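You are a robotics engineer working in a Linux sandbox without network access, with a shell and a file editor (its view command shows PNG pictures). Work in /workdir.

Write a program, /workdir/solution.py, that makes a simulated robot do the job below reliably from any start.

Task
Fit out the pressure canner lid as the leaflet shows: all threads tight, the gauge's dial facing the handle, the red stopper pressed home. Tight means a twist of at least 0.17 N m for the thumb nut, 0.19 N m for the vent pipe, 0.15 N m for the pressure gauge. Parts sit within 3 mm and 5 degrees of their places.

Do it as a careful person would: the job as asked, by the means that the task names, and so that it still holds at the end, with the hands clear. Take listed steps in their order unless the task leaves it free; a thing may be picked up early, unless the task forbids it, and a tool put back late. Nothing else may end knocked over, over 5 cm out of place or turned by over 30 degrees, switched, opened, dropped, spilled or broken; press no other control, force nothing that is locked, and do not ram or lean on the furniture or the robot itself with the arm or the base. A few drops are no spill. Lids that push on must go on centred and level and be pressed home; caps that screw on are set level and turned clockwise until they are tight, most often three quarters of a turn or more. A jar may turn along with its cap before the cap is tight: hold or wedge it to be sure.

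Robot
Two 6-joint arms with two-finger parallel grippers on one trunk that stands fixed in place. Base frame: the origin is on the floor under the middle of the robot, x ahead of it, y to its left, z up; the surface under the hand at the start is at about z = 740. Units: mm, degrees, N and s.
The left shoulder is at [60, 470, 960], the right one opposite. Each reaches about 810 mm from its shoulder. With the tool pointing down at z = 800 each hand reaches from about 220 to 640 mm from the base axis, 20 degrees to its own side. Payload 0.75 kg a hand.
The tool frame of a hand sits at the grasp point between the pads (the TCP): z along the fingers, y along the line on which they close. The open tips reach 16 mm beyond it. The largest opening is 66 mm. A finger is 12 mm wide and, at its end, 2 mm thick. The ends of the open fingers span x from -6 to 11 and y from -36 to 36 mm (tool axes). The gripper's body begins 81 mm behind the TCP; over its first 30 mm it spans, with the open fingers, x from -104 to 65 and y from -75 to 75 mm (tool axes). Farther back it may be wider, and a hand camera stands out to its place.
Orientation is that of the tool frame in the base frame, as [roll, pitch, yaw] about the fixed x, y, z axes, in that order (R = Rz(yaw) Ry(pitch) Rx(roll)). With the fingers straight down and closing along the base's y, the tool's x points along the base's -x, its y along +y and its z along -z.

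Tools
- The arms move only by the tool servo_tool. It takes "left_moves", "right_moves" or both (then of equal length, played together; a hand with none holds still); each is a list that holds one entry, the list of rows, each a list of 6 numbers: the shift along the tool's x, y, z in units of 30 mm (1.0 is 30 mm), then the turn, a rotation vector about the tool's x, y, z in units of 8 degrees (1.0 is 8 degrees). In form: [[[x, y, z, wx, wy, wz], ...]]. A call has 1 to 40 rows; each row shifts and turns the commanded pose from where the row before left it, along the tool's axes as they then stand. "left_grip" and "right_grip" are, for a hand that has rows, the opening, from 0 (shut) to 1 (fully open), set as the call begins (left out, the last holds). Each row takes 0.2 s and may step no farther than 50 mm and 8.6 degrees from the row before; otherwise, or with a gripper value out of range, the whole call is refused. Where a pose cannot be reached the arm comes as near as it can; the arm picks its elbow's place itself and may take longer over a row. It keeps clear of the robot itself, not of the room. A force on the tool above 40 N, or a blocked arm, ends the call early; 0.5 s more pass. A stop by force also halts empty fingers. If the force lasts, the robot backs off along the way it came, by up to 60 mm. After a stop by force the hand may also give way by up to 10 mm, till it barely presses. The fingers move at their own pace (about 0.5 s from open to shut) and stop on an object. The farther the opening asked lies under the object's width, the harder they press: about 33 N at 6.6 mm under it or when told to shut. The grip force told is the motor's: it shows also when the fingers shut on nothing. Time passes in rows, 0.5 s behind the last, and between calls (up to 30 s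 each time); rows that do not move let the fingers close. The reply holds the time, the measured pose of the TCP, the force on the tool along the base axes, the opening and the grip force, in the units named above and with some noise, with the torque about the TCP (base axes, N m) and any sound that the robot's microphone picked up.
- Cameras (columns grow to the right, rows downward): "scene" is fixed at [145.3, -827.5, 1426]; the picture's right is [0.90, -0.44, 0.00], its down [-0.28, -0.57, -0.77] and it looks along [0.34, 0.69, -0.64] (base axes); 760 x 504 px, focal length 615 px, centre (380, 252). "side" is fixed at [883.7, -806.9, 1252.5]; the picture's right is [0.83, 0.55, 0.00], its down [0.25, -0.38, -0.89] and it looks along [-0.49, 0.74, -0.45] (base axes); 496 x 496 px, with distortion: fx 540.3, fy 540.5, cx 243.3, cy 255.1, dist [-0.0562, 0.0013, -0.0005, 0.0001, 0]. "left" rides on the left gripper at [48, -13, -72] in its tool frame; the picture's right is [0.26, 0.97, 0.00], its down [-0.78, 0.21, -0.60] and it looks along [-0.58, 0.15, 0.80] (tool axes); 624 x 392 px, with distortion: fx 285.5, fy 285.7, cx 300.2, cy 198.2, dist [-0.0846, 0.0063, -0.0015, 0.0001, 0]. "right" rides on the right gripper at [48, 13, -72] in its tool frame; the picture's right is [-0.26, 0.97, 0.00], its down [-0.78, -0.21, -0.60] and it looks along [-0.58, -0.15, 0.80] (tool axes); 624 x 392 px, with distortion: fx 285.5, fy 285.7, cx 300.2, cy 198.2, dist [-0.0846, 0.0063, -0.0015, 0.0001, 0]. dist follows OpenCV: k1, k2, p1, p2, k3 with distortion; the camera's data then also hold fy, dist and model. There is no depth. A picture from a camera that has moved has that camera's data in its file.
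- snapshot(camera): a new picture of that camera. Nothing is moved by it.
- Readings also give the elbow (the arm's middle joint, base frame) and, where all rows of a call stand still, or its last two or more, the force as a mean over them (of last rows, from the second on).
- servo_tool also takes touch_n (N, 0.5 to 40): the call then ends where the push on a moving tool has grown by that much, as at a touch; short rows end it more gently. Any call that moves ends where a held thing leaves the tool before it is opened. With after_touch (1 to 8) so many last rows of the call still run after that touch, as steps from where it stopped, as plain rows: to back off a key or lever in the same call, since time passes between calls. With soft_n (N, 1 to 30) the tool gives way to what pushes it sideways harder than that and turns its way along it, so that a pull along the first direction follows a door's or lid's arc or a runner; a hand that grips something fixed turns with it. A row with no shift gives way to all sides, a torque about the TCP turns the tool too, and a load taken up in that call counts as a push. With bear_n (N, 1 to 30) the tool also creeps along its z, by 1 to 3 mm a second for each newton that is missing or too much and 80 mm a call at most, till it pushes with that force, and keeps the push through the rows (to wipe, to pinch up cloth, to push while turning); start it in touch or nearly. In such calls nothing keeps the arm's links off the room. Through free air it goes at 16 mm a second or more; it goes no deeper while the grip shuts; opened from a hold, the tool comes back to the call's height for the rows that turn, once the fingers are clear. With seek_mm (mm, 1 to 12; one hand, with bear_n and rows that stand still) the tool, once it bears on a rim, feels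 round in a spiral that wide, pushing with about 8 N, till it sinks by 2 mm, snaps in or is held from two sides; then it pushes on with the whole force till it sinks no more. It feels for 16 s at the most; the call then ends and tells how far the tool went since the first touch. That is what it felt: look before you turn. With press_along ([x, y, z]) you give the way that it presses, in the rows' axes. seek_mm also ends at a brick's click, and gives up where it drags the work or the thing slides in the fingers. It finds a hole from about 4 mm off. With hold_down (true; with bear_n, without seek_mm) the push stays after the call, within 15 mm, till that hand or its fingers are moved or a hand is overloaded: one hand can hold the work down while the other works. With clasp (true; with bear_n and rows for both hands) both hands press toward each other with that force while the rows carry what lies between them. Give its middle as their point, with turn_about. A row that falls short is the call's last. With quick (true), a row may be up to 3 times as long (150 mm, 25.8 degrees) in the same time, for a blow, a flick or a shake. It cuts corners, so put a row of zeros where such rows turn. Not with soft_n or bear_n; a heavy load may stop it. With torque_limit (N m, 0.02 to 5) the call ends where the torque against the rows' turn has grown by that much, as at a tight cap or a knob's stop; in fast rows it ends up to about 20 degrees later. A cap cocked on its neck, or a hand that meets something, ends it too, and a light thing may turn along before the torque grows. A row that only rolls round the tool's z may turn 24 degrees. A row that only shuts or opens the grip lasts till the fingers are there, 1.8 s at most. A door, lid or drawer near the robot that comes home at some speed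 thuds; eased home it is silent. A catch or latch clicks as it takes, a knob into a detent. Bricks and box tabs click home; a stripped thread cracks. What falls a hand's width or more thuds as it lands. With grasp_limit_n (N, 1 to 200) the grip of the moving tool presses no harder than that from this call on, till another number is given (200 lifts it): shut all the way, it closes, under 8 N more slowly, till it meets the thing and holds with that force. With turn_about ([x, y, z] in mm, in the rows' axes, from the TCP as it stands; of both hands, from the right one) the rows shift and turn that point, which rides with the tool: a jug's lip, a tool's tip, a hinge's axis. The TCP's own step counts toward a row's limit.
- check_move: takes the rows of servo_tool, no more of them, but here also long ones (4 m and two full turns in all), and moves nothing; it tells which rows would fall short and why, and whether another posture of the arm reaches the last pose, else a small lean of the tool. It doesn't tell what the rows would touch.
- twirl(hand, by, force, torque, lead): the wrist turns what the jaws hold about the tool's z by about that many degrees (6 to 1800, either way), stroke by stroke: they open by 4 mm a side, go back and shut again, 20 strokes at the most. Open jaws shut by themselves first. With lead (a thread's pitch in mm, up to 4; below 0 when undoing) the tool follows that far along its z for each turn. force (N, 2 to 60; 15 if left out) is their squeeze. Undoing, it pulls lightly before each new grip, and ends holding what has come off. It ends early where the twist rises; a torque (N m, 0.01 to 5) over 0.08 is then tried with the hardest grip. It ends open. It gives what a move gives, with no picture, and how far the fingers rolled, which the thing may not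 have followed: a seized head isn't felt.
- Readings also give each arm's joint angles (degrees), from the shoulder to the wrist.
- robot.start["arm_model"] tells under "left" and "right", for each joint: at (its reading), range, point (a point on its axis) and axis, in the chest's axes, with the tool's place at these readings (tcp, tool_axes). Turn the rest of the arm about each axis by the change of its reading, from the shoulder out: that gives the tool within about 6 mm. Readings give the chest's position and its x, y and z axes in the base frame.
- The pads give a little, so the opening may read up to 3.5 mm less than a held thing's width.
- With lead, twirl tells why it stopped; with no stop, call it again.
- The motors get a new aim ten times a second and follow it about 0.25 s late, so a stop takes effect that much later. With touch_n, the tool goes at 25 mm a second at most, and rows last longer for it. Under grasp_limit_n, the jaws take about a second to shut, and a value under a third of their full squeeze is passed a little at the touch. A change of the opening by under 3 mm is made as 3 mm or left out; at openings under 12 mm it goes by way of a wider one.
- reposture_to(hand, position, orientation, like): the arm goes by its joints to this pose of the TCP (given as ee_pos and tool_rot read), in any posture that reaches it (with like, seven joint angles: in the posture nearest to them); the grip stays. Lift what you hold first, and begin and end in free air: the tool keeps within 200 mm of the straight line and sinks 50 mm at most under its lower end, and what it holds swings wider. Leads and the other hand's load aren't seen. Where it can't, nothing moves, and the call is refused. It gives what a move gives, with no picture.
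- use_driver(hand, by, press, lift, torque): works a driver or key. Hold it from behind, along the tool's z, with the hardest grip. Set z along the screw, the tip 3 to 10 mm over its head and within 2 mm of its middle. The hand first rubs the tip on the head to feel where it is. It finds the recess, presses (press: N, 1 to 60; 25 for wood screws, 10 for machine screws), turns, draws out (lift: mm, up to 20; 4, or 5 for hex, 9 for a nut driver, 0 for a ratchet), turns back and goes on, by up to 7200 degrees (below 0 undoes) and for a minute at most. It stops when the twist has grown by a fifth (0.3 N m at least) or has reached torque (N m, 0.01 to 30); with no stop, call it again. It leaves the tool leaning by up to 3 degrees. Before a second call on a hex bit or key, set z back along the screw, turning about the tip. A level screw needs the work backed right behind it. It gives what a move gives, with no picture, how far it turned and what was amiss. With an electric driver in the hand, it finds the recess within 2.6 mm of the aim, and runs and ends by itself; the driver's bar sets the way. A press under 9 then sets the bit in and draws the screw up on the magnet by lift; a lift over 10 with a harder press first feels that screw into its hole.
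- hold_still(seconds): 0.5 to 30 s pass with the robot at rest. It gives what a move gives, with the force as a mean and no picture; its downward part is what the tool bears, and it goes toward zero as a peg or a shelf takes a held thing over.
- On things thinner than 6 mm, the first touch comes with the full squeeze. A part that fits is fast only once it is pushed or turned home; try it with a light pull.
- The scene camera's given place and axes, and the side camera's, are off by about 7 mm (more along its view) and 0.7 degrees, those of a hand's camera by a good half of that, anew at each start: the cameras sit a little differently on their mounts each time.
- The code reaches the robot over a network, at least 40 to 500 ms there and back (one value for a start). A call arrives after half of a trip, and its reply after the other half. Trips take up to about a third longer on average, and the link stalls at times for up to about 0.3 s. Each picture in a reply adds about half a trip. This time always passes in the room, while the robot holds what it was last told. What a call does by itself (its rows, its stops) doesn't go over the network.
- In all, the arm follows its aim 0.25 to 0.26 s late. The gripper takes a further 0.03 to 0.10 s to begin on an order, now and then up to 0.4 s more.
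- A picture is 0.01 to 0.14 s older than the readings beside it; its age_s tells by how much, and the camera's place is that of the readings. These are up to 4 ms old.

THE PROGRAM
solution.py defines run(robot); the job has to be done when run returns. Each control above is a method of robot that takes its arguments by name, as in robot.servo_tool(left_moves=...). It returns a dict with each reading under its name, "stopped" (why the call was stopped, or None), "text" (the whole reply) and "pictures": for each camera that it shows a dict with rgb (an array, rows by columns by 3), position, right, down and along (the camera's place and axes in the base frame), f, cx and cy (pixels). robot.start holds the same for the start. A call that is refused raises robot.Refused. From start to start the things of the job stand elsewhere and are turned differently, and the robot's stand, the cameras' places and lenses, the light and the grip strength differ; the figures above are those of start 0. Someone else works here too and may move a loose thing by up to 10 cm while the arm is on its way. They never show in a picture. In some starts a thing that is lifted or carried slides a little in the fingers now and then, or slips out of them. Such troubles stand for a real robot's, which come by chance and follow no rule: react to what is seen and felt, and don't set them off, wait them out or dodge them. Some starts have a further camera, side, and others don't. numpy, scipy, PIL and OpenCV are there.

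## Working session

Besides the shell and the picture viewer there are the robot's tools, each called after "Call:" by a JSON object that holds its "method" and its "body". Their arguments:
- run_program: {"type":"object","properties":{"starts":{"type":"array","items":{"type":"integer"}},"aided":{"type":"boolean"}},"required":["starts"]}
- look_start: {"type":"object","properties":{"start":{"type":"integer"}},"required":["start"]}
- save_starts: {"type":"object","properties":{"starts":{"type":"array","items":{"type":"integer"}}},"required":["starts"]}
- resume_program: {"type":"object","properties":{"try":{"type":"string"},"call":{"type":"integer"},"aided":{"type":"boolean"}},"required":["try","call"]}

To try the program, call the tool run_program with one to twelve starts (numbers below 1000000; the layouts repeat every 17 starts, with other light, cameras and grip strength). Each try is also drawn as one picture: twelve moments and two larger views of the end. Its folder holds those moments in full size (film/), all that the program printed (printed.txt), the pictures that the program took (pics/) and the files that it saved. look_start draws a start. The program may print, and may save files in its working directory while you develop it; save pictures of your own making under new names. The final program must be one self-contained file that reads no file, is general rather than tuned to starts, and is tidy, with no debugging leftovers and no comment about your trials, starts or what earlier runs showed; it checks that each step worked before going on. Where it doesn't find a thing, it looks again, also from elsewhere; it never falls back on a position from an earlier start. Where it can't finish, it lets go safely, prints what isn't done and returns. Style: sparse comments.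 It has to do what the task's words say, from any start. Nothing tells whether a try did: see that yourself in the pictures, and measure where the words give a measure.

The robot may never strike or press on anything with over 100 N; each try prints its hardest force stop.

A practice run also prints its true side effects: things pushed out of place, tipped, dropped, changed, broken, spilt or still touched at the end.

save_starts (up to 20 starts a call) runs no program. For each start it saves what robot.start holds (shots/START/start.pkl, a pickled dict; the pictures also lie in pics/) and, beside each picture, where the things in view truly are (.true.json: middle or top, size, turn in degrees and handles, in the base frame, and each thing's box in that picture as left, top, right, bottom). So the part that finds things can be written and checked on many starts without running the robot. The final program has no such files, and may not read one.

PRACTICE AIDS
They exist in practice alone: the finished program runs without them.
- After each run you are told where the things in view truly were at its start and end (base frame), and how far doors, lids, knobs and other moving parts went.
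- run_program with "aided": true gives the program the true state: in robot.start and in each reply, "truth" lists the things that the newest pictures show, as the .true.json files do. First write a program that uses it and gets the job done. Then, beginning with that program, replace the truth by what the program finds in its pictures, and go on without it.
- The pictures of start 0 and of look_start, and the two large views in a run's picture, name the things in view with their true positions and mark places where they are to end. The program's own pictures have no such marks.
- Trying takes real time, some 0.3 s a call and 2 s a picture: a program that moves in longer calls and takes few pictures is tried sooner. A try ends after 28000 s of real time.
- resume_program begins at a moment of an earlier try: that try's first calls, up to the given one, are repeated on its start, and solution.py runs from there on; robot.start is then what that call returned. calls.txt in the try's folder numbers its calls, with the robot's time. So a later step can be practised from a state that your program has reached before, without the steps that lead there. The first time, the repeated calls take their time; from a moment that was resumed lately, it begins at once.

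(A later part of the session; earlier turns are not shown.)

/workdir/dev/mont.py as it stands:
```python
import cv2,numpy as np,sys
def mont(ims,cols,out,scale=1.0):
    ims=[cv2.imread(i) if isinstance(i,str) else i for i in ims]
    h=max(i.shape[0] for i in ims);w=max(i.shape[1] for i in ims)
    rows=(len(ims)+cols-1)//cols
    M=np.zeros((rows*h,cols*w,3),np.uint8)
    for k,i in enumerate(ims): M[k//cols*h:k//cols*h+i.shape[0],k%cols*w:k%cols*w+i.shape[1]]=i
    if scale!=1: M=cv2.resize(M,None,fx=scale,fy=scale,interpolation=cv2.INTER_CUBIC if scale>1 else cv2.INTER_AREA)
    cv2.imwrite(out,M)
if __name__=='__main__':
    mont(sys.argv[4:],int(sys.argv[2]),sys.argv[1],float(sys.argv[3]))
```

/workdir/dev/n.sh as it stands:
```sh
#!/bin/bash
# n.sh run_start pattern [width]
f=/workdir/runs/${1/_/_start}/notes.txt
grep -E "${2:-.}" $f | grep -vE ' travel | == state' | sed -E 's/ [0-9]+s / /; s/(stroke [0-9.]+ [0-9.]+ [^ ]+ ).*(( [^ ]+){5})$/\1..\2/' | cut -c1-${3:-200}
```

```bash
cd /workdir && dev/n.sh 022_1 . 190 | awk -F'[# ]' '$2>=1060' | grep -v "  down" | head -150
```

```text
#1064 insert gauge 5 [-0.8 -1.5 4.1] [-1.2 -2.2 1.9] [-0.8 -1.4 -1.0] [-0.6 -1.4 -1.1] [-0.4 -1.4 -1.1] [9.1 8.1 12.6]
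#1066 hold gauge 0.94 [0.5 0.3 28.5] [-0.1 -0.0 1.3] [0.0 0.1 -0.2] 21.30
#1066 lid 0.73 [-0.1 -0.8 0.0] 0.21
#1075 insert gauge 6 [-0.8 0.5 2.6] [-1.5 -1.0 0.1] [-1.1 -0.3 -1.7] [-0.9 0.0 -1.8] [-0.7 0.2 -1.7] [-17.1 -14.2 6.5]
#1084 insert gauge 7 [-1.6 0.9 4.3] [-1.2 -0.9 -1.3] [-1.1 -0.8 -1.2] [-0.9 -0.8 -1.3] [-0.8 -0.8 -1.4] [-9.1 -8.6 12.3]
#1091 insert gauge 8 [0.6 -1.0 1.6] [0.6 -1.2 1.7] [0.4 -1.2 1.2] [0.8 -0.2 -0.1] [0.2 -1.4 -1.1] [3.7 3.0 14.8]
#1092 TROUBLE the gauge does not go on
#1097 STEP gauge
#1097 direct right 0.20 1.00
#1101 hold gauge 0.91 [0.8 0.2 29.6] [0.3 -0.1 1.1] [-0.1 -0.3 0.3] 21.30
#1101 lid 0.68 [0.1 -2.8 -0.0] 0.76
#1107 insert gauge 0 [-0.3 0.3 4.2] [-0.3 0.2 2.0] [0.2 0.5 0.8] [-0.4 -0.6 -1.7] [-0.1 -0.6 -1.8] [7.1 6.1 11.4]
#1114 insert gauge 1 [1.4 1.1 5.2] [1.4 1.2 1.4] [-0.3 -0.2 -1.5] [-0.3 -0.2 -1.5] [-0.2 -0.2 -1.5] [-14.9 -15.0 6.5]
#1122 insert gauge 2 [-1.7 0.1 4.1] [-0.7 1.1 3.4] [-0.0 -0.3 -1.1] [0.2 -0.3 -1.2] [0.2 -0.1 -1.1] [3.3 2.0 11.5]
#1124 hold gauge 0.90 [0.8 0.2 31.0] [0.0 0.0 1.4] [0.1 -1.0 -0.1] 21.30
#1124 lid 0.69 [-0.2 -1.6 -0.0] 0.56
#1130 insert gauge 3 [0.0 -0.5 3.5] [-0.7 -0.4 -1.6] [-0.7 -0.3 -1.6] [-0.7 -0.3 -1.6] [-0.3 -0.2 -1.7] [6.4 5.6 13.8]
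#1139 insert gauge 4 [-1.0 0.4 1.4] [-0.0 1.3 1.1] [-0.3 0.3 -1.1] [-0.2 0.3 -1.2] [0.0 0.4 -1.2] [-7.4 -7.6 7.6]
#1148 insert gauge 5 [-0.8 -0.0 2.4] [-1.1 -0.2 1.6] [-1.1 -0.4 1.7] [-0.4 0.1 1.7] [0.8 0.7 1.3] [-1.9 -2.3 14.0]
#1150 hold gauge 1.08 [0.8 -0.1 31.9] [0.0 -0.3 1.0] [-0.3 0.0 0.1] 21.30
#1150 lid 0.71 [-0.3 -3.1 -0.0] 0.83
#1155 insert gauge 6 [-0.2 0.4 3.6] [0.7 1.2 0.9] [0.3 0.8 -0.5] [-0.2 0.4 -2.0] [0.0 0.4 -2.1] [2.3 1.1 13.1]
#1160 stroke 52.13 21.30 1:0.11 46:0.04 91:0.06 136:0.07 149:0.08
#1167 lid 0.67 [0.2 0.4 0.4] 0.18
#1167 regrip 0.62 [-0.1 -0.0 52.9] -11.97
#1177 stroke 50.39 21.30 13:0.03 58:0.06 103:0.06 148:0.04 149:0.06
#1184 lid 0.68 [0.2 0.3 -0.3] 0.13
#1184 regrip 0.65 [0.0 0.0 50.7] 167.14
#1191 stroke 49.57 21.30 13:0.05 58:0.10 103:0.11 148:0.07 149:0.02
#1198 lid 0.65 [-0.1 -0.5 0.3] 0.11
#1198 regrip 0.61 [-0.1 -0.0 51.5] -12.85
#1206 stroke 50.27 21.30 14:0.03 59:0.07 104:0.04 149:0.10 149:0.06
#1213 lid 0.66 [-0.0 0.3 -0.3] 0.06
#1213 regrip 0.59 [0.0 -0.0 50.3] 167.38
#1224 stroke 48.96 21.30 13:0.07 .. 103:0.02 119:0.05 133:0.05 148:0.02 149:0.06
#1231 lid 0.67 [-0.0 0.1 0.0] 0.14
#1231 regrip 0.63 [-0.0 -0.0 50.5] -12.64
#1246 stroke 48.78 21.30 -16:0.05 .. 104:0.04 118:0.06 133:0.06 149:0.04 149:0.03
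#1253 lid 0.66 [-0.0 0.2 0.2] 0.13
#1253 regrip 0.64 [0.0 0.0 48.1] 167.33
#1269 stroke 47.11 21.30 -16:0.04 .. 103:-0.01 119:0.01 133:0.01 149:0.01 149:0.09
#1276 lid 0.68 [-0.0 -0.7 -0.1] 0.12
#1276 regrip 0.66 [-0.1 0.1 48.6] -12.06
#1295 stroke 47.74 21.30 -16:0.07 .. 117:0.15 131:0.29 134:0.31 137:0.28 139:0.48
#1304 lid 0.54 [0.2 0.3 -0.0] 0.34
#1304 VERIFY gauge 1.13 [-0.1 -0.1 47.4] 0.16 177.33 felt 47.63
#1304 STEP stopper
#1304 stage 97 1.51 1.51 [-1.0 -7.8] -2.14
#1310 locate stopper 1.54 1.52 [-0.4 0.4 3.2] 0.00 1.56 0.00
#1310 pick stopper right 0.57 (0, 0, 13.5) lean 16.38 15.00
#1313 last look 1.55 [0.1 -0.1 0.0] 0.02
#1316 shut [-0.5 0.2 0.2] 18.70 20.60
#1318 hold stopper 1.30 [0.2 0.4 10.5] [-0.6 0.4 -4.1] [0.7 -22.7 0.2] 18.70
#1318 direct right inf 37.42
#1318 hand over stopper right [380.3 -39.9 892.9] (0, 0, 13.5) 180.00 142.58
#1321 hold stopper 1.24 [-0.7 0.4 12.3] [-1.0 0.0 1.8] [0.1 0.8 0.0] 18.70
#1329 sees 0.75 [-2.1 1.9 -3.5] 1.71 [1.0 0.0 1.0 0.0 1.0 0.0 1.0]
#1331 sees 0.74 [0.4 0.2 0.2] 1.55 [1.0 0.0 1.0 0.0 1.0 0.0 1.0]
#1335 shut [-0.1 -0.2 0.2] 20.00 20.60
#1340 hold stopper 0.84 [4.0 0.2 6.2] [2.4 0.2 0.4] [-0.2 -28.2 -0.0] 20.00
#1340 direct left inf 151.66
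#1340 hand over stopper left [402.3 -41.4 884.4] (0, 0, 13.5) 0.00 151.66
#1343 hold stopper 0.71 [4.2 0.5 6.0] [0.2 0.3 -0.2] [-0.5 -11.2 -0.2] 19.80
#1351 sees 0.80 [1.0 -2.9 3.2] 1.71 [1.0 1.0 1.0 1.0 1.0 1.0 1.0]
#1353 sees 0.82 [-0.2 -0.8 0.8] 1.44 [1.0 1.0 1.0 1.0 1.0 1.0 1.0]
#1359 shut [-0.7 -0.1 0.1] 19.50 20.60
#1360 !! stopped in row 1 (right hand): the held thing left the tool; the commanded pose is now the measured one 
#1360 TROUBLE stopped in row 1 (right hand): the held thing left the tool; the commanded pose is now the measured one
#1385 STEP stopper
#1385 stage 97 0.95 0.95 [-1.0 -7.8] -2.14
#1463 find lid 0.70
#1463 found weight ring 1.62 [429.3 -333.5 758.2] 0.00
#1463 found weight ring 1.54 [326.8 -341.6 757.8] 0.00
#1463 found regulator 1.23 [416.7 -448.2 775.7] 0.00
#1463 found stopper 1.29 [285.3 133.7 758.5] 23.15
#1471 locate stopper 1.03 1.36 [1.7 3.1 1.1] 23.15 25.76 90.00
#1471 pick stopper left 5.48 (0, 0, 13.5) lean 45.00 45.00
#1474 last look 1.73 [0.7 0.9 -0.0] 0.09
#1477 shut [0.4 -0.3 -0.1] 18.70 20.60
#1479 hold stopper 1.19 [-3.1 0.4 18.1] [-1.0 0.4 4.3] [0.7 -0.5 0.4] 18.70
#1479 direct left 3.71 45.70
#1483 hold stopper 1.33 [-3.9 0.5 19.1] [-0.8 0.1 1.0] [0.1 0.5 0.1] 18.70
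#1483 lid 0.67 [0.1 -0.1 -2.6] 0.15
#1491 insert stopper 0 [0.4 0.2 3.2] [-0.3 -0.0 1.4] [0.0 0.6 -0.8] [0.2 -0.3 -3.4] [0.6 -0.7 -3.5] [-2.0 4.6 8.0]
#1498 lid 0.71 [-0.5 0.4 2.9] 0.18
#1505 press 4 [0.2 -0.1 -2.4] [1.6 2.3 7.1]
#1506 press 8 [0.3 -0.2 -2.5] [-1.1 -1.1 13.6]
#1507 press 12 [0.5 -0.3 -2.6] [-2.2 -2.0 18.5]
#1508 !! None heard: snap
#1508 press 16 [0.8 -0.2 -3.5] [0.4 -0.1 22.9]
#1509 press 20 [0.9 -0.2 -3.6] [2.6 1.8 28.5]
#1510 press 23 [1.0 -0.2 -3.5] [1.7 2.2 33.6]
#1518 lid 0.64 [0.3 -0.1 0.4] 0.01
#1518 VERIFY stopper 1.54 [-0.1 -0.1 38.4] 0.64 -44.53 felt 42.52
#1518 STEP regulator
#1518 stage 97 0.75 0.75 [-0.8 -7.2] -2.39
#1524 locate regulator 1.31 1.33 [0.1 0.0 0.1] 0.00 0.22 0.01
#1524 pick regulator right 0.00 (0, 0, 22) lean 0.22 0.00
#1527 last look 1.37 [0.0 -0.1 0.0] 0.22
#1531 shut [-0.6 0.1 -0.6] 17.90 18.80
#1533 hold regulator 1.32 [2.0 0.0 9.8] [-0.1 0.0 -0.3] [-0.1 0.1 -0.1] 17.90
#1533 direct right 0.00 0.25
#1537 hold regulator 0.99 [2.1 0.1 9.5] [0.1 0.0 -0.3] [0.0 -0.3 -0.0] 17.90
#1537 lid 0.72 [-0.1 -0.2 -0.4] 0.09
#1543 insert regulator 0 [-0.3 -0.1 4.1] [0.0 -0.0 1.3] [0.2 -0.3 -2.9] [0.2 0.2 -3.4] [0.3 -0.6 -11.0] [1.7 2.9 3.2]
#1554 lid 0.66 [-0.4 -0.1 0.2] 0.04
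#1554 VERIFY regulator 1.04 [0.6 0.6 64.7] 0.06 -73.31 felt 68.83
#1554 STEP first weight ring
#1554 stage 97 0.75 0.75 [-1.2 -7.4] -2.27
#1560 locate weight ring 1.47 1.44 [0.2 0.1 -0.3] 0.00 0.60 0.01
#1560 pick weight ring right 0.01 (0, 0, 6) lean 0.60 0.00
#1563 last look 1.37 [0.0 0.4 0.0] 0.02
#1566 shut [1.0 0.2 0.4] 41.10 42
#1568 hold weight ring 1.68 [0.8 0.0 11.2] [0.3 0.0 0.1] [-0.3 -0.9 -0.0] 41.10
#1568 direct right 0.00 1.22
#1572 hold weight ring 1.54 [1.0 0.3 10.7] [0.2 0.3 -0.5] [1.3 0.3 0.0] 41.10
#1572 lid 0.74 [0.5 0.2 0.0] 0.22
#1579 insert first weight ring 0 [0.2 -0.1 2.9] [1.6 0.7 2.4] [1.2 0.4 -1.6] [-0.2 0.4 -5.5] [0.0 -0.4 -8.5] [-2.2 -2.8 2.7]
#1592 lid 0.65 [0.1 0.6 0.0] 0.09
#1592 VERIFY first weight ring 1.33 [0.4 -0.9 69.4] 0.97 -76.13 felt 71.00
#1592 STEP second weight ring
#1592 stage 97 0.75 0.75 [-0.8 -6.9] -2.57
#1598 locate weight ring 1.38 1.38 [-0.0 0.3 0.1] 0.00 0.37 0.01
#1598 pick weight ring right 0.72 (0, 0, 6) lean 0.37 0.00
#1601 last look 1.40 [0.1 0.0 0.0] 0.02
#1604 shut [-0.9 -0.4 -0.4] 41.10 42
#1606 hold weight ring 1.64 [2.3 0.1 11.8] [-0.1 0.1 -0.1] [0.2 -0.5 -0.0] 41.10
#1606 direct right 0.00 0.39
#1610 hold weight ring 1.55 [2.5 0.4 11.4] [0.2 0.3 -0.4] [1.0 -0.6 0.0] 41.10
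#1610 lid 0.77 [-0.1 -0.9 0.0] 0.11
#1619 insert second weight ring 0 [0.6 -0.4 3.2] [-0.2 -0.3 1.5] [0.7 -0.3 -2.0] [0.0 -0.9 -6.6] [0.7 0.0 -8.2] [2.3 3.2 3.8]
#1630 lid 0.67 [0.4 0.3 -0.2] 0.06
#1630 VERIFY second weight ring 1.23 [0.1 -0.4 79.0] 0.36 -74.12 felt 81.00
```

```bash
cd /workdir && ls runs/022_start1 runs/022_start1/film; ls start0 start0/pics
```

```text
runs/022_start1:
calls.txt
film
film.png
log.pkl
notes.txt
pics
printed.txt
solution.py

runs/022_start1/film:
00_0s.png
01_54s.png
02_135s.png
03_209s.png
04_366s.png
05_561s.png
06_855s.png
07_1115s.png
08_1380s.png
09_1612s.png
10_1992s.png
11_2380s.png
start0:
pics

start0/pics:
000_left.json
000_left.png
000_right.json
000_right.png
000_scene.json
000_scene.png
000_side.json
000_side.png
```

View /workdir/runs/022_start1/film.png

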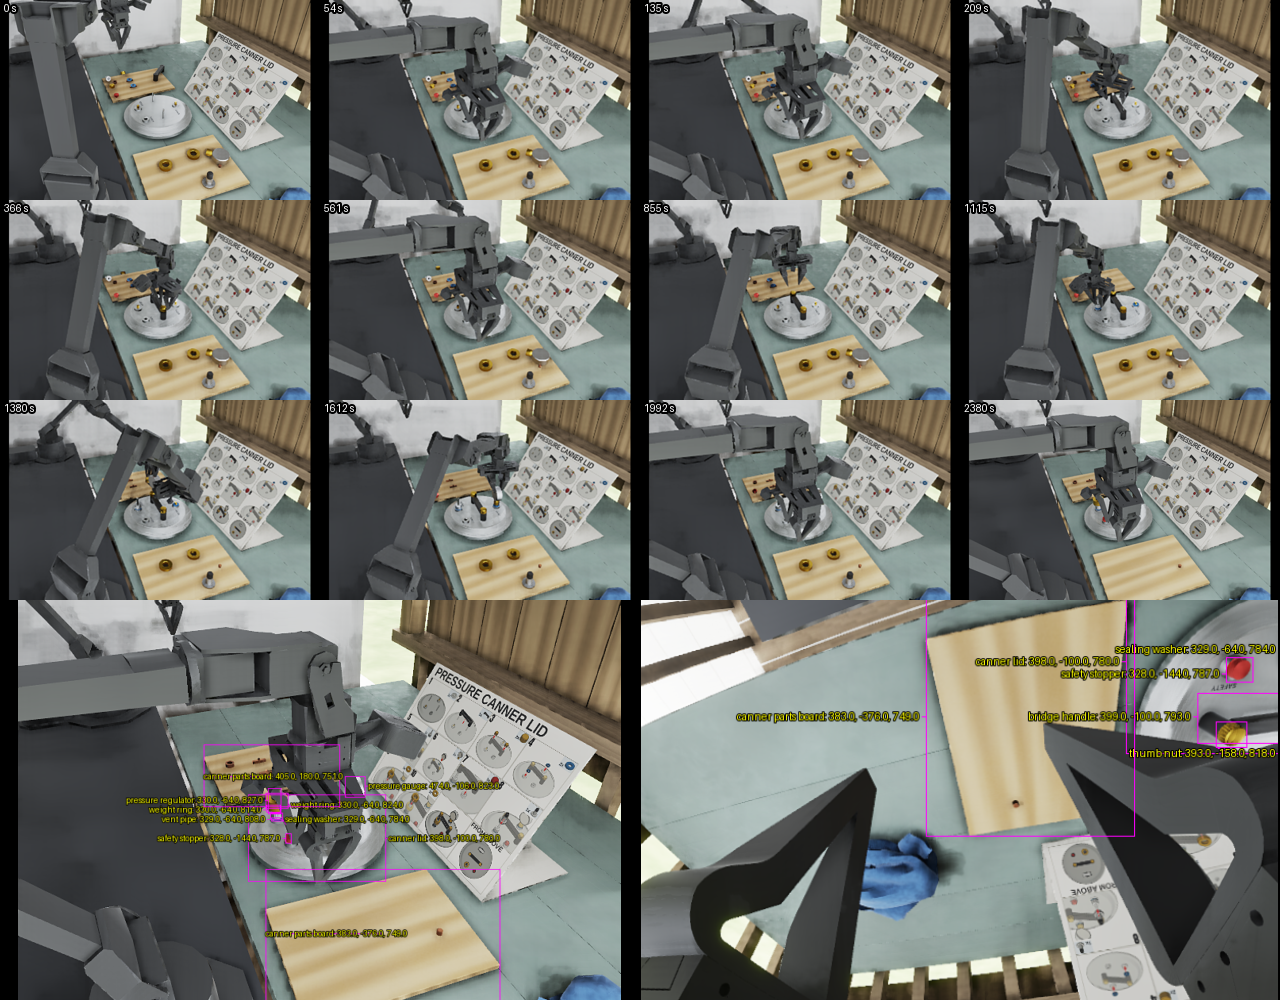

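```bash
cd /workdir && python3 dev/show.py 022_1 3 520 1304n 1300n 1630n 1627n 1592n 1554n; cat runs/022_start1/printed.txt | head -30
```

```text
6 a pose is beyond the reach of the right arm
6 the gauge does not go on
7 stopped in row 1 (right hand): the held thing left the tool; the commanded pose is now the measured one
done 11
calls 1632 clock 2380 real 2611 cpu 226
```

View /workdir/v/a.png

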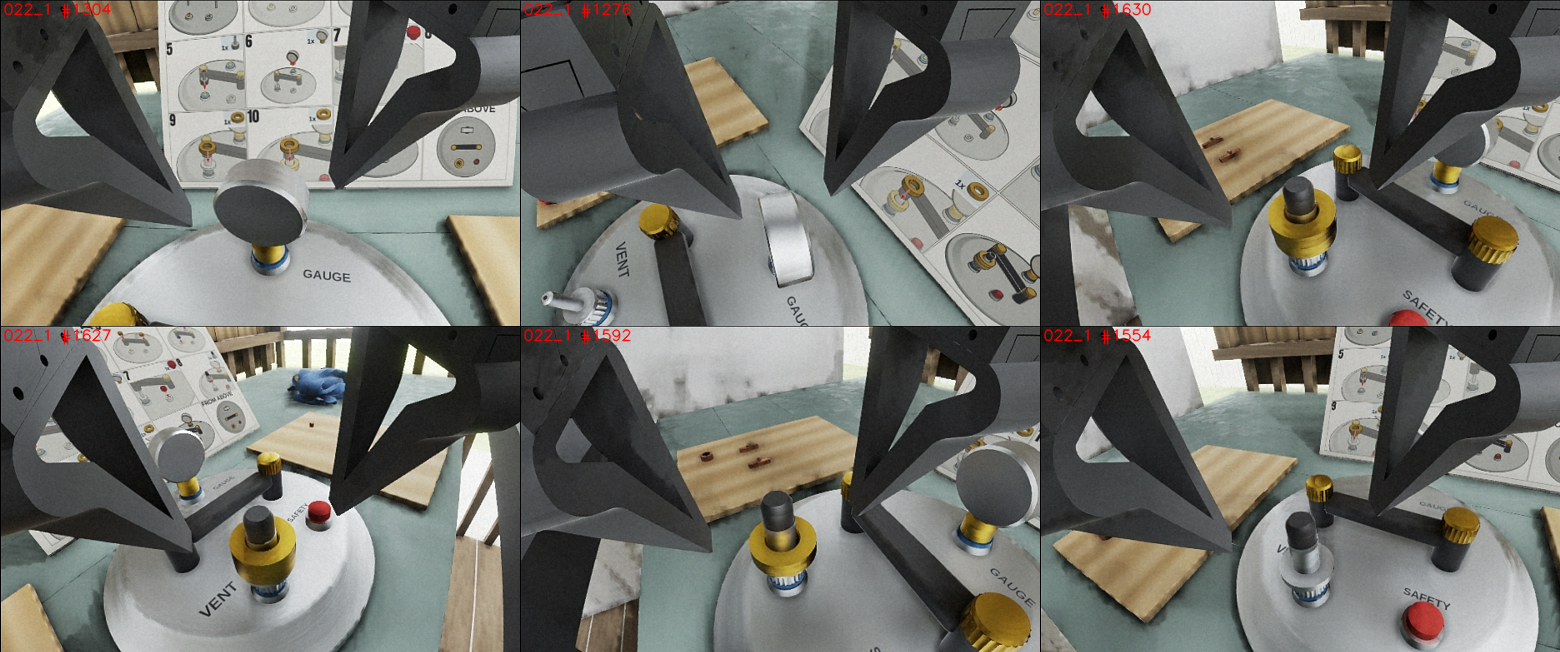

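```bash
cd /workdir && for r in 022_1 022_7 022_13 021_1 021_7 021_13; do echo "=== $r"; grep -E "STEP|stroke|regrip|VERIFY|TROUBLE" runs/${r/_/_start}/notes.txt | sed -E 's/ [0-9]+s / /' | awk '/STEP/{p=($3!="handle" && $3!="washer")} p' | cut -c1-230 | head -60; done 2>&1 | head -170
```

```text
=== 022_1
#125 STEP second thumb nut
#186 stroke 72.90 23.70 -62:0.06 -16:0.11 28:0.03 73:0.00 117:0.13 149:0.09
#192 regrip 0.68 [-0.1 -0.1 74.8] -45.99
#201 stroke 73.87 23.40 -108:0.11 -62:-0.02 -17:0.00 27:0.03 72:0.03 117:0.00 149:-0.01
#207 regrip 0.76 [-0.1 -0.0 73.9] 11.59
#217 stroke 72.83 23.40 -105:0.10 -60:0.04 -15:0.08 29:0.07 74:-0.01 119:0.11 134:0.09 149:0.13
#223 regrip 0.67 [-0.1 0.1 73.0] 71.77
#244 stroke 72.17 23.40 -105:0.02 -90:0.04 -75:0.03 -60:0.01 -45:0.00 -30:0.04 -15:-0.04 0:0.05 14:0.06 29:0.02 44:-0.02 59:0.02 74:0.02 89:-0.03 104:0.01 119:-0.01 134:0.00 149:-0.02
#250 regrip 0.64 [-0.0 0.1 72.4] 132.35
#273 stroke 71.33 23.40 -136:-0.01 -121:0.08 -106:0.11 -91:0.10 -76:0.01 -61:0.09 -46:0.07 -31:0.06 -16:-0.06 -1:0.05 13:-0.01 28:0.07 43:-0.02 58:-0.02 73:0.04 88:0.06 103:0.02 118:-0.05 133:-0.03 148:0.05 149:0.07
#279 regrip 0.61 [-0.0 0.0 71.5] -167.77
#305 stroke 70.86 23.40 -136:0.06 -121:0.00 -106:0.03 -91:0.08 -76:0.05 -61:0.04 -46:0.09 -31:0.08 -16:0.04 -1:0.09 13:0.09 28:0.07 43:0.08 58:0.08 73:0.08 88:0.05 103:0.06 118:0.06 133:0.06 148:0.05 149:0.08
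#311 regrip 0.66 [-0.0 0.0 70.8] -107.90
#334 stroke 69.19 23.10 -136:-0.01 -120:0.02 -106:0.03 -91:0.04 -75:-0.01 -61:0.03 -46:0.02 -31:0.06 -16:0.02 -1:0.07 13:0.08 28:0.10 43:0.08 58:0.04 73:-0.02 89:-0.01 104:-0.02 119:-0.04 133:0.15 149:0.01 149:0.13
#340 regrip 0.72 [-0.0 0.0 69.4] -47.62
#351 stroke 69.60 23.40 -135:0.00 -120:0.08 -106:0.06 -90:0.04 -75:0.06 -60:-0.01 -46:0.12 -32:0.27 -29:0.38
#360 VERIFY second thumb nut 1.54 [-0.2 0.2 69.1] 0.80 -167.69 felt 69.60
#360 STEP first thumb nut
#435 stroke 72.58 23.90 -65:0.03 -20:0.10 23:0.04 69:0.03 114:0.06 129:0.06 144:0.03 149:0.05
#441 regrip 0.70 [-0.1 0.0 74.7] -35.34
#450 stroke 73.25 23.90 -105:0.05 -60:0.01 -15:0.07 29:0.04 74:0.07 119:-0.01 149:0.05
#456 regrip 0.76 [-0.0 -0.0 73.6] 25.23
#471 stroke 72.35 23.90 -106:0.04 -60:0.05 -15:0.04 29:0.08 44:0.07 59:0.07 74:0.01 89:0.07 104:0.06 119:0.06 134:0.04 149:0.07 149:0.02
#477 regrip 0.72 [-0.0 -0.0 72.9] 85.02
#500 stroke 71.38 23.70 -135:0.00 -120:-0.01 -105:0.02 -90:0.05 -75:0.01 -60:0.08 -45:0.08 -30:0.04 -15:0.11 0:0.07 14:0.03 29:0.03 44:0.08 59:0.06 74:0.06 89:0.00 104:0.06 119:0.03 134:0.06 149:0.04 149:0.07
#506 regrip 0.75 [-0.1 -0.0 72.4] 145.20
#529 stroke 70.15 23.70 -135:0.06 -120:0.01 -105:0.04 -90:-0.02 -75:0.00 -60:0.02 -45:-0.02 -30:0.02 -15:0.05 0:0.01 14:0.05 29:0.08 44:0.03 59:0.07 74:0.04 89:0.06 104:0.06 119:0.04 134:0.00 149:0.00 149:0.06
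#535 regrip 0.71 [-0.1 0.0 71.5] -154.62
#558 stroke 69.98 23.40 -135:0.03 -120:0.03 -105:0.00 -90:-0.02 -75:0.01 -60:0.04 -45:0.03 -30:0.05 -15:0.07 0:0.09 14:0.02 29:0.02 44:0.05 59:0.02 74:0.01 89:0.01 104:0.05 119:0.03 134:0.08 149:0.04 149:0.10
#564 regrip 0.69 [-0.1 -0.0 70.7] -94.43
#587 stroke 69.07 23.40 -135:0.00 -120:-0.01 -105:-0.01 -90:0.02 -75:-0.02 -60:0.05 -45:0.02 -30:0.05 -15:0.05 0:0.03 14:0.03 29:0.06 44:0.04 59:0.01 74:0.02 89:0.02 104:0.01 119:0.01 134:0.01 149:0.05 149:-0.02
#593 regrip 0.66 [-0.0 0.0 69.7] -34.26
#603 stroke 68.79 23.40 -135:0.04 -121:0.07 -106:0.05 -90:0.01 -75:0.00 -61:0.03 -46:0.10 -32:0.36
#612 VERIFY first thumb nut 1.55 [-0.4 -0.2 69.4] 1.16 -152.95 felt 68.19
#692 STEP vent pipe
#748 stroke 49.76 23.40 -60:0.03 -15:-0.01 29:0.08 74:0.06 119:0.01 149:0.02
#754 regrip 0.72 [-0.0 0.1 51.1] 0.30
#767 stroke 49.11 23.40 -106:0.03 -61:0.07 -16:0.08 29:0.06 73:0.10 88:0.07 103:0.07 118:0.08 134:0.02 148:0.10 149:0.05
#773 regrip 0.70 [-0.0 0.1 49.6] 60.16
#795 stroke 48.55 23.40 -105:0.03 -90:-0.02 -75:0.03 -61:-0.01 -45:0.01 -30:-0.02 -15:0.03 0:-0.02 14:0.01 29:-0.01 44:0.00 59:0.02 74:0.01 89:0.06 104:0.05 119:0.05 134:0.00 149:0.03 150:0.02
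#801 regrip 0.69 [-0.0 0.1 48.7] 119.53
#824 stroke 46.87 23.10 -135:0.03 -120:0.05 -105:0.05 -90:0.09 -75:-0.03 -60:0.08 -45:0.08 -30:0.09 -15:0.00 0:0.08 14:0.09 29:0.08 44:0.06 59:0.08 74:-0.03 89:0.06 104:0.10 119:0.04 134:0.07 149:0.01 149:0.08
#830 regrip 0.66 [-0.0 0.1 47.2] -179.80
#852 stroke 45.74 23.10 -136:-0.06 -121:0.00 -106:0.02 -91:0.10 -76:0.01 -61:0.12 -46:0.09 -31:-0.04 -16:0.08 -1:0.08 13:0.11 28:0.07 43:0.00 58:0.08 73:0.07 88:0.12 103:0.04 118:0.05 132:0.20 134:0.37
#861 VERIFY vent pipe 0.82 [0.1 0.1 46.1] 0.15 -105.58 felt 45.42
#861 STEP gauge
#923 TROUBLE a pose is beyond the reach of the right arm
#928 STEP gauge
#1092 TROUBLE the gauge does not go on
#1097 STEP gauge
#1160 stroke 52.13 21.30 1:0.11 46:0.04 91:0.06 136:0.07 149:0.08
#1167 regrip 0.62 [-0.1 -0.0 52.9] -11.97
#1177 stroke 50.39 21.30 13:0.03 58:0.06 103:0.06 148:0.04 149:0.06
#1184 regrip 0.65 [0.0 0.0 50.7] 167.14
#1191 stroke 49.57 21.30 13:0.05 58:0.10 103:0.11 148:0.07 149:0.02
#1198 regrip 0.61 [-0.1 -0.0 51.5] -12.85
#1206 stroke 50.27 21.30 14:0.03 59:0.07 104:0.04 149:0.10 149:0.06
#1213 regrip 0.59 [0.0 -0.0 50.3] 167.38
#1224 stroke 48.96 21.30 13:0.07 58:0.06 74:0.04 88:0.08 103:0.02 119:0.05 133:0.05 148:0.02 149:0.06
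#1231 regrip 0.63 [-0.0 -0.0 50.5] -12.64
=== 022_7
#126 STEP first thumb nut
#161 stroke 74.28 23.40 -61:0.04 -16:0.02 28:0.08 73:0.01 118:0.07 149:-0.03
#167 regrip 0.75 [-0.0 -0.0 74.5] 178.62
#179 stroke 73.41 23.40 -105:0.08 -60:0.03 -15:0.03 29:0.04 74:0.02 119:0.04 149:0.06
#185 regrip 0.71 [-0.1 -0.0 73.3] -121.57
#197 stroke 72.88 23.40 -106:0.07 -61:0.09 -15:0.10 29:0.07 73:0.08 119:0.04 149:0.04
#203 regrip 0.73 [-0.1 -0.0 72.6] -61.97
#228 stroke 71.51 23.40 -135:0.06 -120:0.08 -105:0.06 -90:0.06 -75:0.00 -60:0.00 -45:0.02 -30:0.08 -15:0.10 0:0.12 14:0.08 29:0.04 44:0.07 59:0.00 74:0.01 89:0.01 104:0.04 119:0.09 134:0.11 149:0.07 149:0.06
#234 regrip 0.73 [-0.0 -0.0 71.6] -1.97
#258 stroke 70.88 23.40 -136:0.08 -121:0.09 -106:0.08 -90:0.03 -76:0.05 -60:0.04 -45:0.03 -30:0.01 -15:0.00 -1:0.06 13:0.10 28:0.05 44:0.04 58:0.05 74:0.02 89:0.06 103:0.07 119:0.08 134:-0.01 149:0.02 149:0.06
#264 regrip 0.77 [-0.0 -0.0 70.7] 57.84
#290 stroke 69.83 23.40 -136:0.07 -121:0.08 -106:0.08 -91:0.02 -76:0.02 -61:0.02 -46:0.03 -31:0.05 -15:0.01 -1:0.08 14:0.03 28:0.05 44:0.03 59:0.04 73:0.04 89:0.08 104:0.04 119:0.06 133:0.06 148:0.04 149:0.02
#296 regrip 0.75 [-0.0 -0.0 69.9] 117.35
#320 stroke 69.39 23.40 -135:0.07 -120:0.03 -105:-0.01 -90:0.01 -75:0.07 -60:0.09 -45:0.11 -30:-0.02 -15:0.10 0:0.07 14:0.06 29:0.09 44:0.04 59:0.09 74:0.04 89:0.04 104:0.06 119:0.08 134:0.06 149:0.04 149:0.06
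#326 regrip 0.69 [-0.0 0.0 69.4] 177.55
#337 stroke 69.92 23.40 -135:0.09 -120:0.04 -105:0.04 -90:0.02 -75:0.04 -60:0.04 -46:0.18 -43:0.34
#350 VERIFY first thumb nut 1.56 [-0.1 0.2 69.2] 1.80 70.62 felt 70.01
#350 STEP second thumb nut
#418 stroke 73.79 23.40 -34:0.03 10:0.04 55:0.04 100:0.05 145:0.04 149:0.05
#424 regrip 0.79 [-0.0 0.0 74.2] 176.81
#434 stroke 73.44 23.10 -104:0.05 -59:0.03 -14:0.01 30:0.03 75:0.06 120:0.01 149:0.01
#440 regrip 0.82 [0.1 0.0 74.7] -121.89
#452 stroke 74.05 23.40 -105:0.02 -60:0.02 -15:0.06 29:0.02 74:0.08 119:0.08 149:0.06
#458 regrip 0.73 [0.3 0.0 74.3] -60.98
#470 stroke 73.18 23.40 -105:0.06 -60:-0.01 -15:0.05 29:0.06 74:0.01 119:0.04 149:0.03
#476 regrip 0.74 [0.1 0.1 72.9] -1.28
#494 stroke 72.43 23.40 -103:0.03 -58:0.05 -43:0.04 -28:0.06 16:-0.01 31:0.04 46:-0.01 61:0.05 76:0.04 90:0.07 106:0.07 120:0.03 135:0.04 149:0.06
#500 regrip 0.77 [0.0 0.0 72.3] 60.83
#522 stroke 70.27 23.40 -134:0.10 -119:0.04 -104:0.05 -89:0.06 -74:0.06 -59:0.00 -44:0.08 -29:0.05 -14:0.06 0:0.06 15:0.06 30:0.05 45:0.07 60:0.00 75:0.02 90:0.04 105:0.08 120:0.04 135:0.07 149:0.08
#528 regrip 0.76 [0.0 0.0 70.7] 121.54
#552 stroke 69.65 23.40 -135:0.04 -120:0.05 -105:-0.01 -91:0.09 -75:-0.01 -61:0.09 -45:0.04 -31:0.01 -15:0.08 0:0.05 14:0.01 29:0.04 44:0.03 59:0.04 74:0.07 89:0.01 104:0.05 119:0.03 134:-0.01 148:0.04 149:0.04
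#558 regrip 0.76 [0.1 0.0 69.8] -178.55
#573 stroke 70.50 23.40 -135:0.08 -120:0.01 -105:0.02 -90:0.05 -75:0.05 -60:0.06 -45:0.04 -30:0.04 -15:0.12 -2:0.38
#584 VERIFY second thumb nut 1.47 [-0.1 -0.1 69.6] 1.26 34.40 felt 70.50
#664 STEP vent pipe
#717 stroke 50.20 23.10 -57:0.01 -12:0.02 32:0.02 78:0.01 122:0.01 149:-0.03
#723 regrip 0.67 [0.0 0.1 50.8] 18.70
#733 stroke 49.59 23.40 -105:0.04 -61:0.02 -16:-0.01 28:0.02 73:0.08 118:0.05 149:0.02
#739 regrip 0.67 [-0.0 0.1 49.5] 78.31
#761 stroke 48.32 23.40 -105:0.02 -90:0.03 -75:0.03 -60:0.02 -45:0.07 -30:0.06 -15:0.05 0:0.07 14:0.06 29:0.08 44:0.07 59:0.11 74:0.05 89:0.07 104:0.09 119:0.02 134:0.05 149:0.00 149:0.01
#767 regrip 0.68 [0.0 0.1 48.8] 138.52
#790 stroke 46.98 23.40 -135:-0.01 -120:0.00 -105:0.07 -90:0.03 -75:0.04 -60:0.00 -46:0.06 -30:0.01 -16:0.09 0:0.01 13:0.02 28:0.09 43:0.04 59:-0.02 74:0.03 88:0.06 104:-0.01 119:0.00 134:0.02 149:0.02 149:0.03
#796 regrip 0.66 [-0.0 0.1 47.3] -161.38
#820 stroke 45.56 23.40 -136:0.00 -121:0.02 -106:0.02 -91:0.01 -76:0.02 -61:0.00 -46:-0.01 -31:0.02 -16:0.02 -1:0.08 13:0.08 28:0.05 43:0.06 58:0.03 73:0.03 88:0.00 103:0.05 118:0.05 132:0.19 135:0.23 137:0.30 140:0.41
#831 VERIFY vent pipe 1.17 [0.3 -0.1 46.6] 0.35 -90.86 felt 45.36
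#831 STEP gauge
#891 stroke 51.22 21.30 -83:-0.02 -69:0.01 -24:-0.03 20:0.09 66:0.07 111:0.04 149:-0.01
#898 TROUBLE the lid is no longer where it was
#904 STEP gauge
#990 TROUBLE the lid is not recognised
#992 STEP gauge
#1076 TROUBLE the lid is not recognised
#1078 STEP gauge
#1089 TROUBLE the lid is no longer where it was
=== 022_13
#118 STEP first thumb nut
#149 stroke 74.27 23.40 -60:0.06 -15:0.07 29:0.09 75:0.08 120:-0.03 149:0.02
#155 regrip 0.74 [-0.0 0.0 74.6] -43.76
#164 stroke 73.34 23.20 -106:0.07 -61:0.10 -16:0.12 28:0.08 73:0.09 119:-0.01 149:-0.01
#170 regrip 0.69 [-0.0 0.0 73.6] 16.49
#184 stroke 72.56 23.20 -105:0.01 -61:0.02 -15:-0.03 29:0.06 74:0.00 119:0.06 134:0.01 149:0.04 149:0.04
#190 regrip 0.71 [-0.1 0.0 72.8] 76.12
#213 stroke 71.42 23.20 -135:-0.04 -121:0.08 -106:0.07 -90:0.00 -75:0.08 -61:0.10 -45:0.06 -31:0.09 -16:0.04 -1:0.07 14:0.03 29:0.03 43:0.08 59:-0.05 74:-0.03 88:0.08 104:-0.03 118:0.05 134:0.00 149:-0.01 149:0.09
#219 regrip 0.72 [-0.0 0.1 71.8] 136.78
#242 stroke 70.60 23.40 -136:0.03 -121:-0.02 -106:0.08 -91:-0.01 -76:0.00 -62:0.12 -46:0.09 -31:0.03 -16:-0.01 -1:0.14 13:-0.04 28:0.00 43:0.08 58:0.11 73:0.05 88:0.08 103:0.00 118:0.01 133:0.01 148:0.05 149:-0.01
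#248 regrip 0.80 [-0.0 0.1 70.9] -163.65
#272 stroke 70.10 23.20 -136:0.08 -121:0.07 -106:0.10 -91:0.07 -76:0.08 -61:0.04 -46:0.05 -31:0.11 -16:0.10 -1:0.10 13:0.08 28:0.09 43:0.09 58:0.06 73:0.07 88:0.11 103:0.10 118:0.15 133:0.11 148:-0.01 149:0.13
#278 regrip 0.71 [-0.1 0.0 70.4] -104.13
#301 stroke 68.45 23.20 -136:0.09 -121:0.02 -106:0.10 -91:-0.01 -76:-0.04 -61:0.06 -46:0.02 -31:0.02 -16:0.10 -1:0.03 13:0.05 28:0.11 43:0.06 58:0.09 73:0.04 88:0.10 103:0.06 118:0.12 133:-0.04 148:0.06 149:0.09
#307 regrip 0.77 [0.0 0.1 68.8] -44.40
#321 stroke 70.05 23.40 -136:0.09 -121:0.09 -106:0.08 -91:0.01 -76:0.12 -61:0.13 -47:0.22 -44:0.23 -41:0.30 -39:0.32 -36:0.39
#330 VERIFY first thumb nut 1.64 [-0.5 0.2 69.2] 1.58 -158.62 felt 70.15
#330 STEP second thumb nut
#380 stroke 73.29 24.10 -11:0.05 33:0.06 78:0.08 123:0.07 149:0.06
#386 regrip 0.74 [0.1 0.1 74.5] -160.42
#398 stroke 73.70 23.90 -107:0.03 -62:0.03 -17:0.00 27:-0.01 72:0.04 117:0.06 149:0.02
#404 regrip 0.75 [0.0 0.0 74.1] -102.27
#414 stroke 73.03 23.90 -105:0.06 -60:0.04 -15:0.03 29:0.08 74:0.01 119:0.05 149:0.06
#420 regrip 0.75 [-0.0 -0.0 73.5] -41.90
#430 stroke 73.09 23.90 -106:0.05 -61:0.01 -15:0.02 28:0.05 73:0.06 118:0.06 149:0.05
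#436 regrip 0.77 [-0.1 -0.2 73.2] 17.71
#452 stroke 72.53 23.90 -105:0.07 -60:0.02 -15:0.03 29:0.08 44:0.04 59:0.07 74:0.05 89:0.01 104:0.05 119:0.06 134:0.03 149:0.04 149:0.06
#458 regrip 0.67 [-0.0 -0.1 72.8] 78.10
#482 stroke 71.76 23.90 -135:0.05 -120:0.02 -105:0.02 -91:0.06 -75:0.02 -60:0.00 -46:0.05 -30:0.02 -16:0.01 0:0.02 14:-0.04 29:0.02 43:0.05 58:0.04 74:0.03 89:0.05 104:0.00 119:0.01 133:0.06 149:0.06 149:0.02
#488 regrip 0.72 [-0.0 -0.0 71.6] 138.17
#511 stroke 70.38 23.90 -135:0.05 -120:0.04 -106:0.05 -90:0.03 -75:0.06 -60:0.04 -45:0.07 -30:0.05 -16:0.04 0:0.09 14:0.02 29:0.02 43:0.02 59:0.03 74:0.03 89:0.05 104:0.03 119:0.04 133:0.04 149:0.01 149:0.04
#517 regrip 0.77 [0.0 -0.0 70.9] -162.18
#532 stroke 69.75 23.20 -136:0.04 -120:0.06 -105:0.06 -91:0.07 -75:0.03 -60:0.04 -45:0.06 -30:0.06 -15:0.03 -1:0.07 13:0.12 27:0.42
#543 VERIFY second thumb nut 1.51 [-0.3 0.3 69.0] 1.63 20.45 felt 72.46
#624 STEP vent pipe
#701 stroke 49.10 23.60 -70:0.06 -24:0.09 19:0.00 65:0.00 110:0.06 125:0.06 139:0.10 149:0.12
#707 regrip 0.65 [-0.1 0.0 51.2] 155.78
#717 stroke 50.45 23.20 -104:-0.01 -60:-0.05 -15:0.14 29:0.16 74:0.07 120:0.02 149:0.06
#723 regrip 0.68 [-0.1 0.0 50.2] -143.80
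#735 stroke 49.24 23.20 -104:0.12 -59:0.09 -14:0.06 30:0.11 75:0.12 120:0.15 149:0.17
#741 regrip 0.64 [-0.1 -0.0 49.2] -82.57
#765 stroke 48.25 23.20 -135:0.03 -120:-0.02 -105:-0.01 -90:0.01 -75:0.00 -59:-0.04 -44:-0.01 -30:-0.04 -15:0.03 0:0.05 14:0.00 29:-0.02 44:0.12 59:0.00 74:0.02 89:-0.04 104:-0.02 119:0.04 135:0.02 149:0.03
#771 regrip 0.66 [-0.1 -0.1 48.1] -22.13
#794 stroke 47.37 23.20 -135:-0.03 -120:0.03 -105:-0.02 -90:-0.03 -75:0.09 -60:0.04 -45:0.01 -30:0.05 -15:0.06 0:0.08 14:0.14 29:0.12 44:0.11 59:0.14 74:0.14 89:0.14 104:0.10 119:0.15 132:0.32 135:0.38
#803 VERIFY vent pipe 0.93 [-0.3 -0.2 46.4] 0.80 52.52 felt 47.18
#803 STEP gauge
#860 stroke 52.05 21.20 -106:-0.03 -91:0.07 -75:-0.06 -60:0.07 -15:-0.11 28:-0.07 73:0.06 119:-0.08 149:0.05
#867 TROUBLE the lid is no longer where it was
#873 STEP gauge
#962 TROUBLE the lid is no longer where it was
    in_hand, hand, clear = self.regrip(arm, part, site, near=False)
  File "solution.py", line 1818, in regrip
    note('TROUBLE',e); print(len(b.done),e); bad+=1; b.recover()
```

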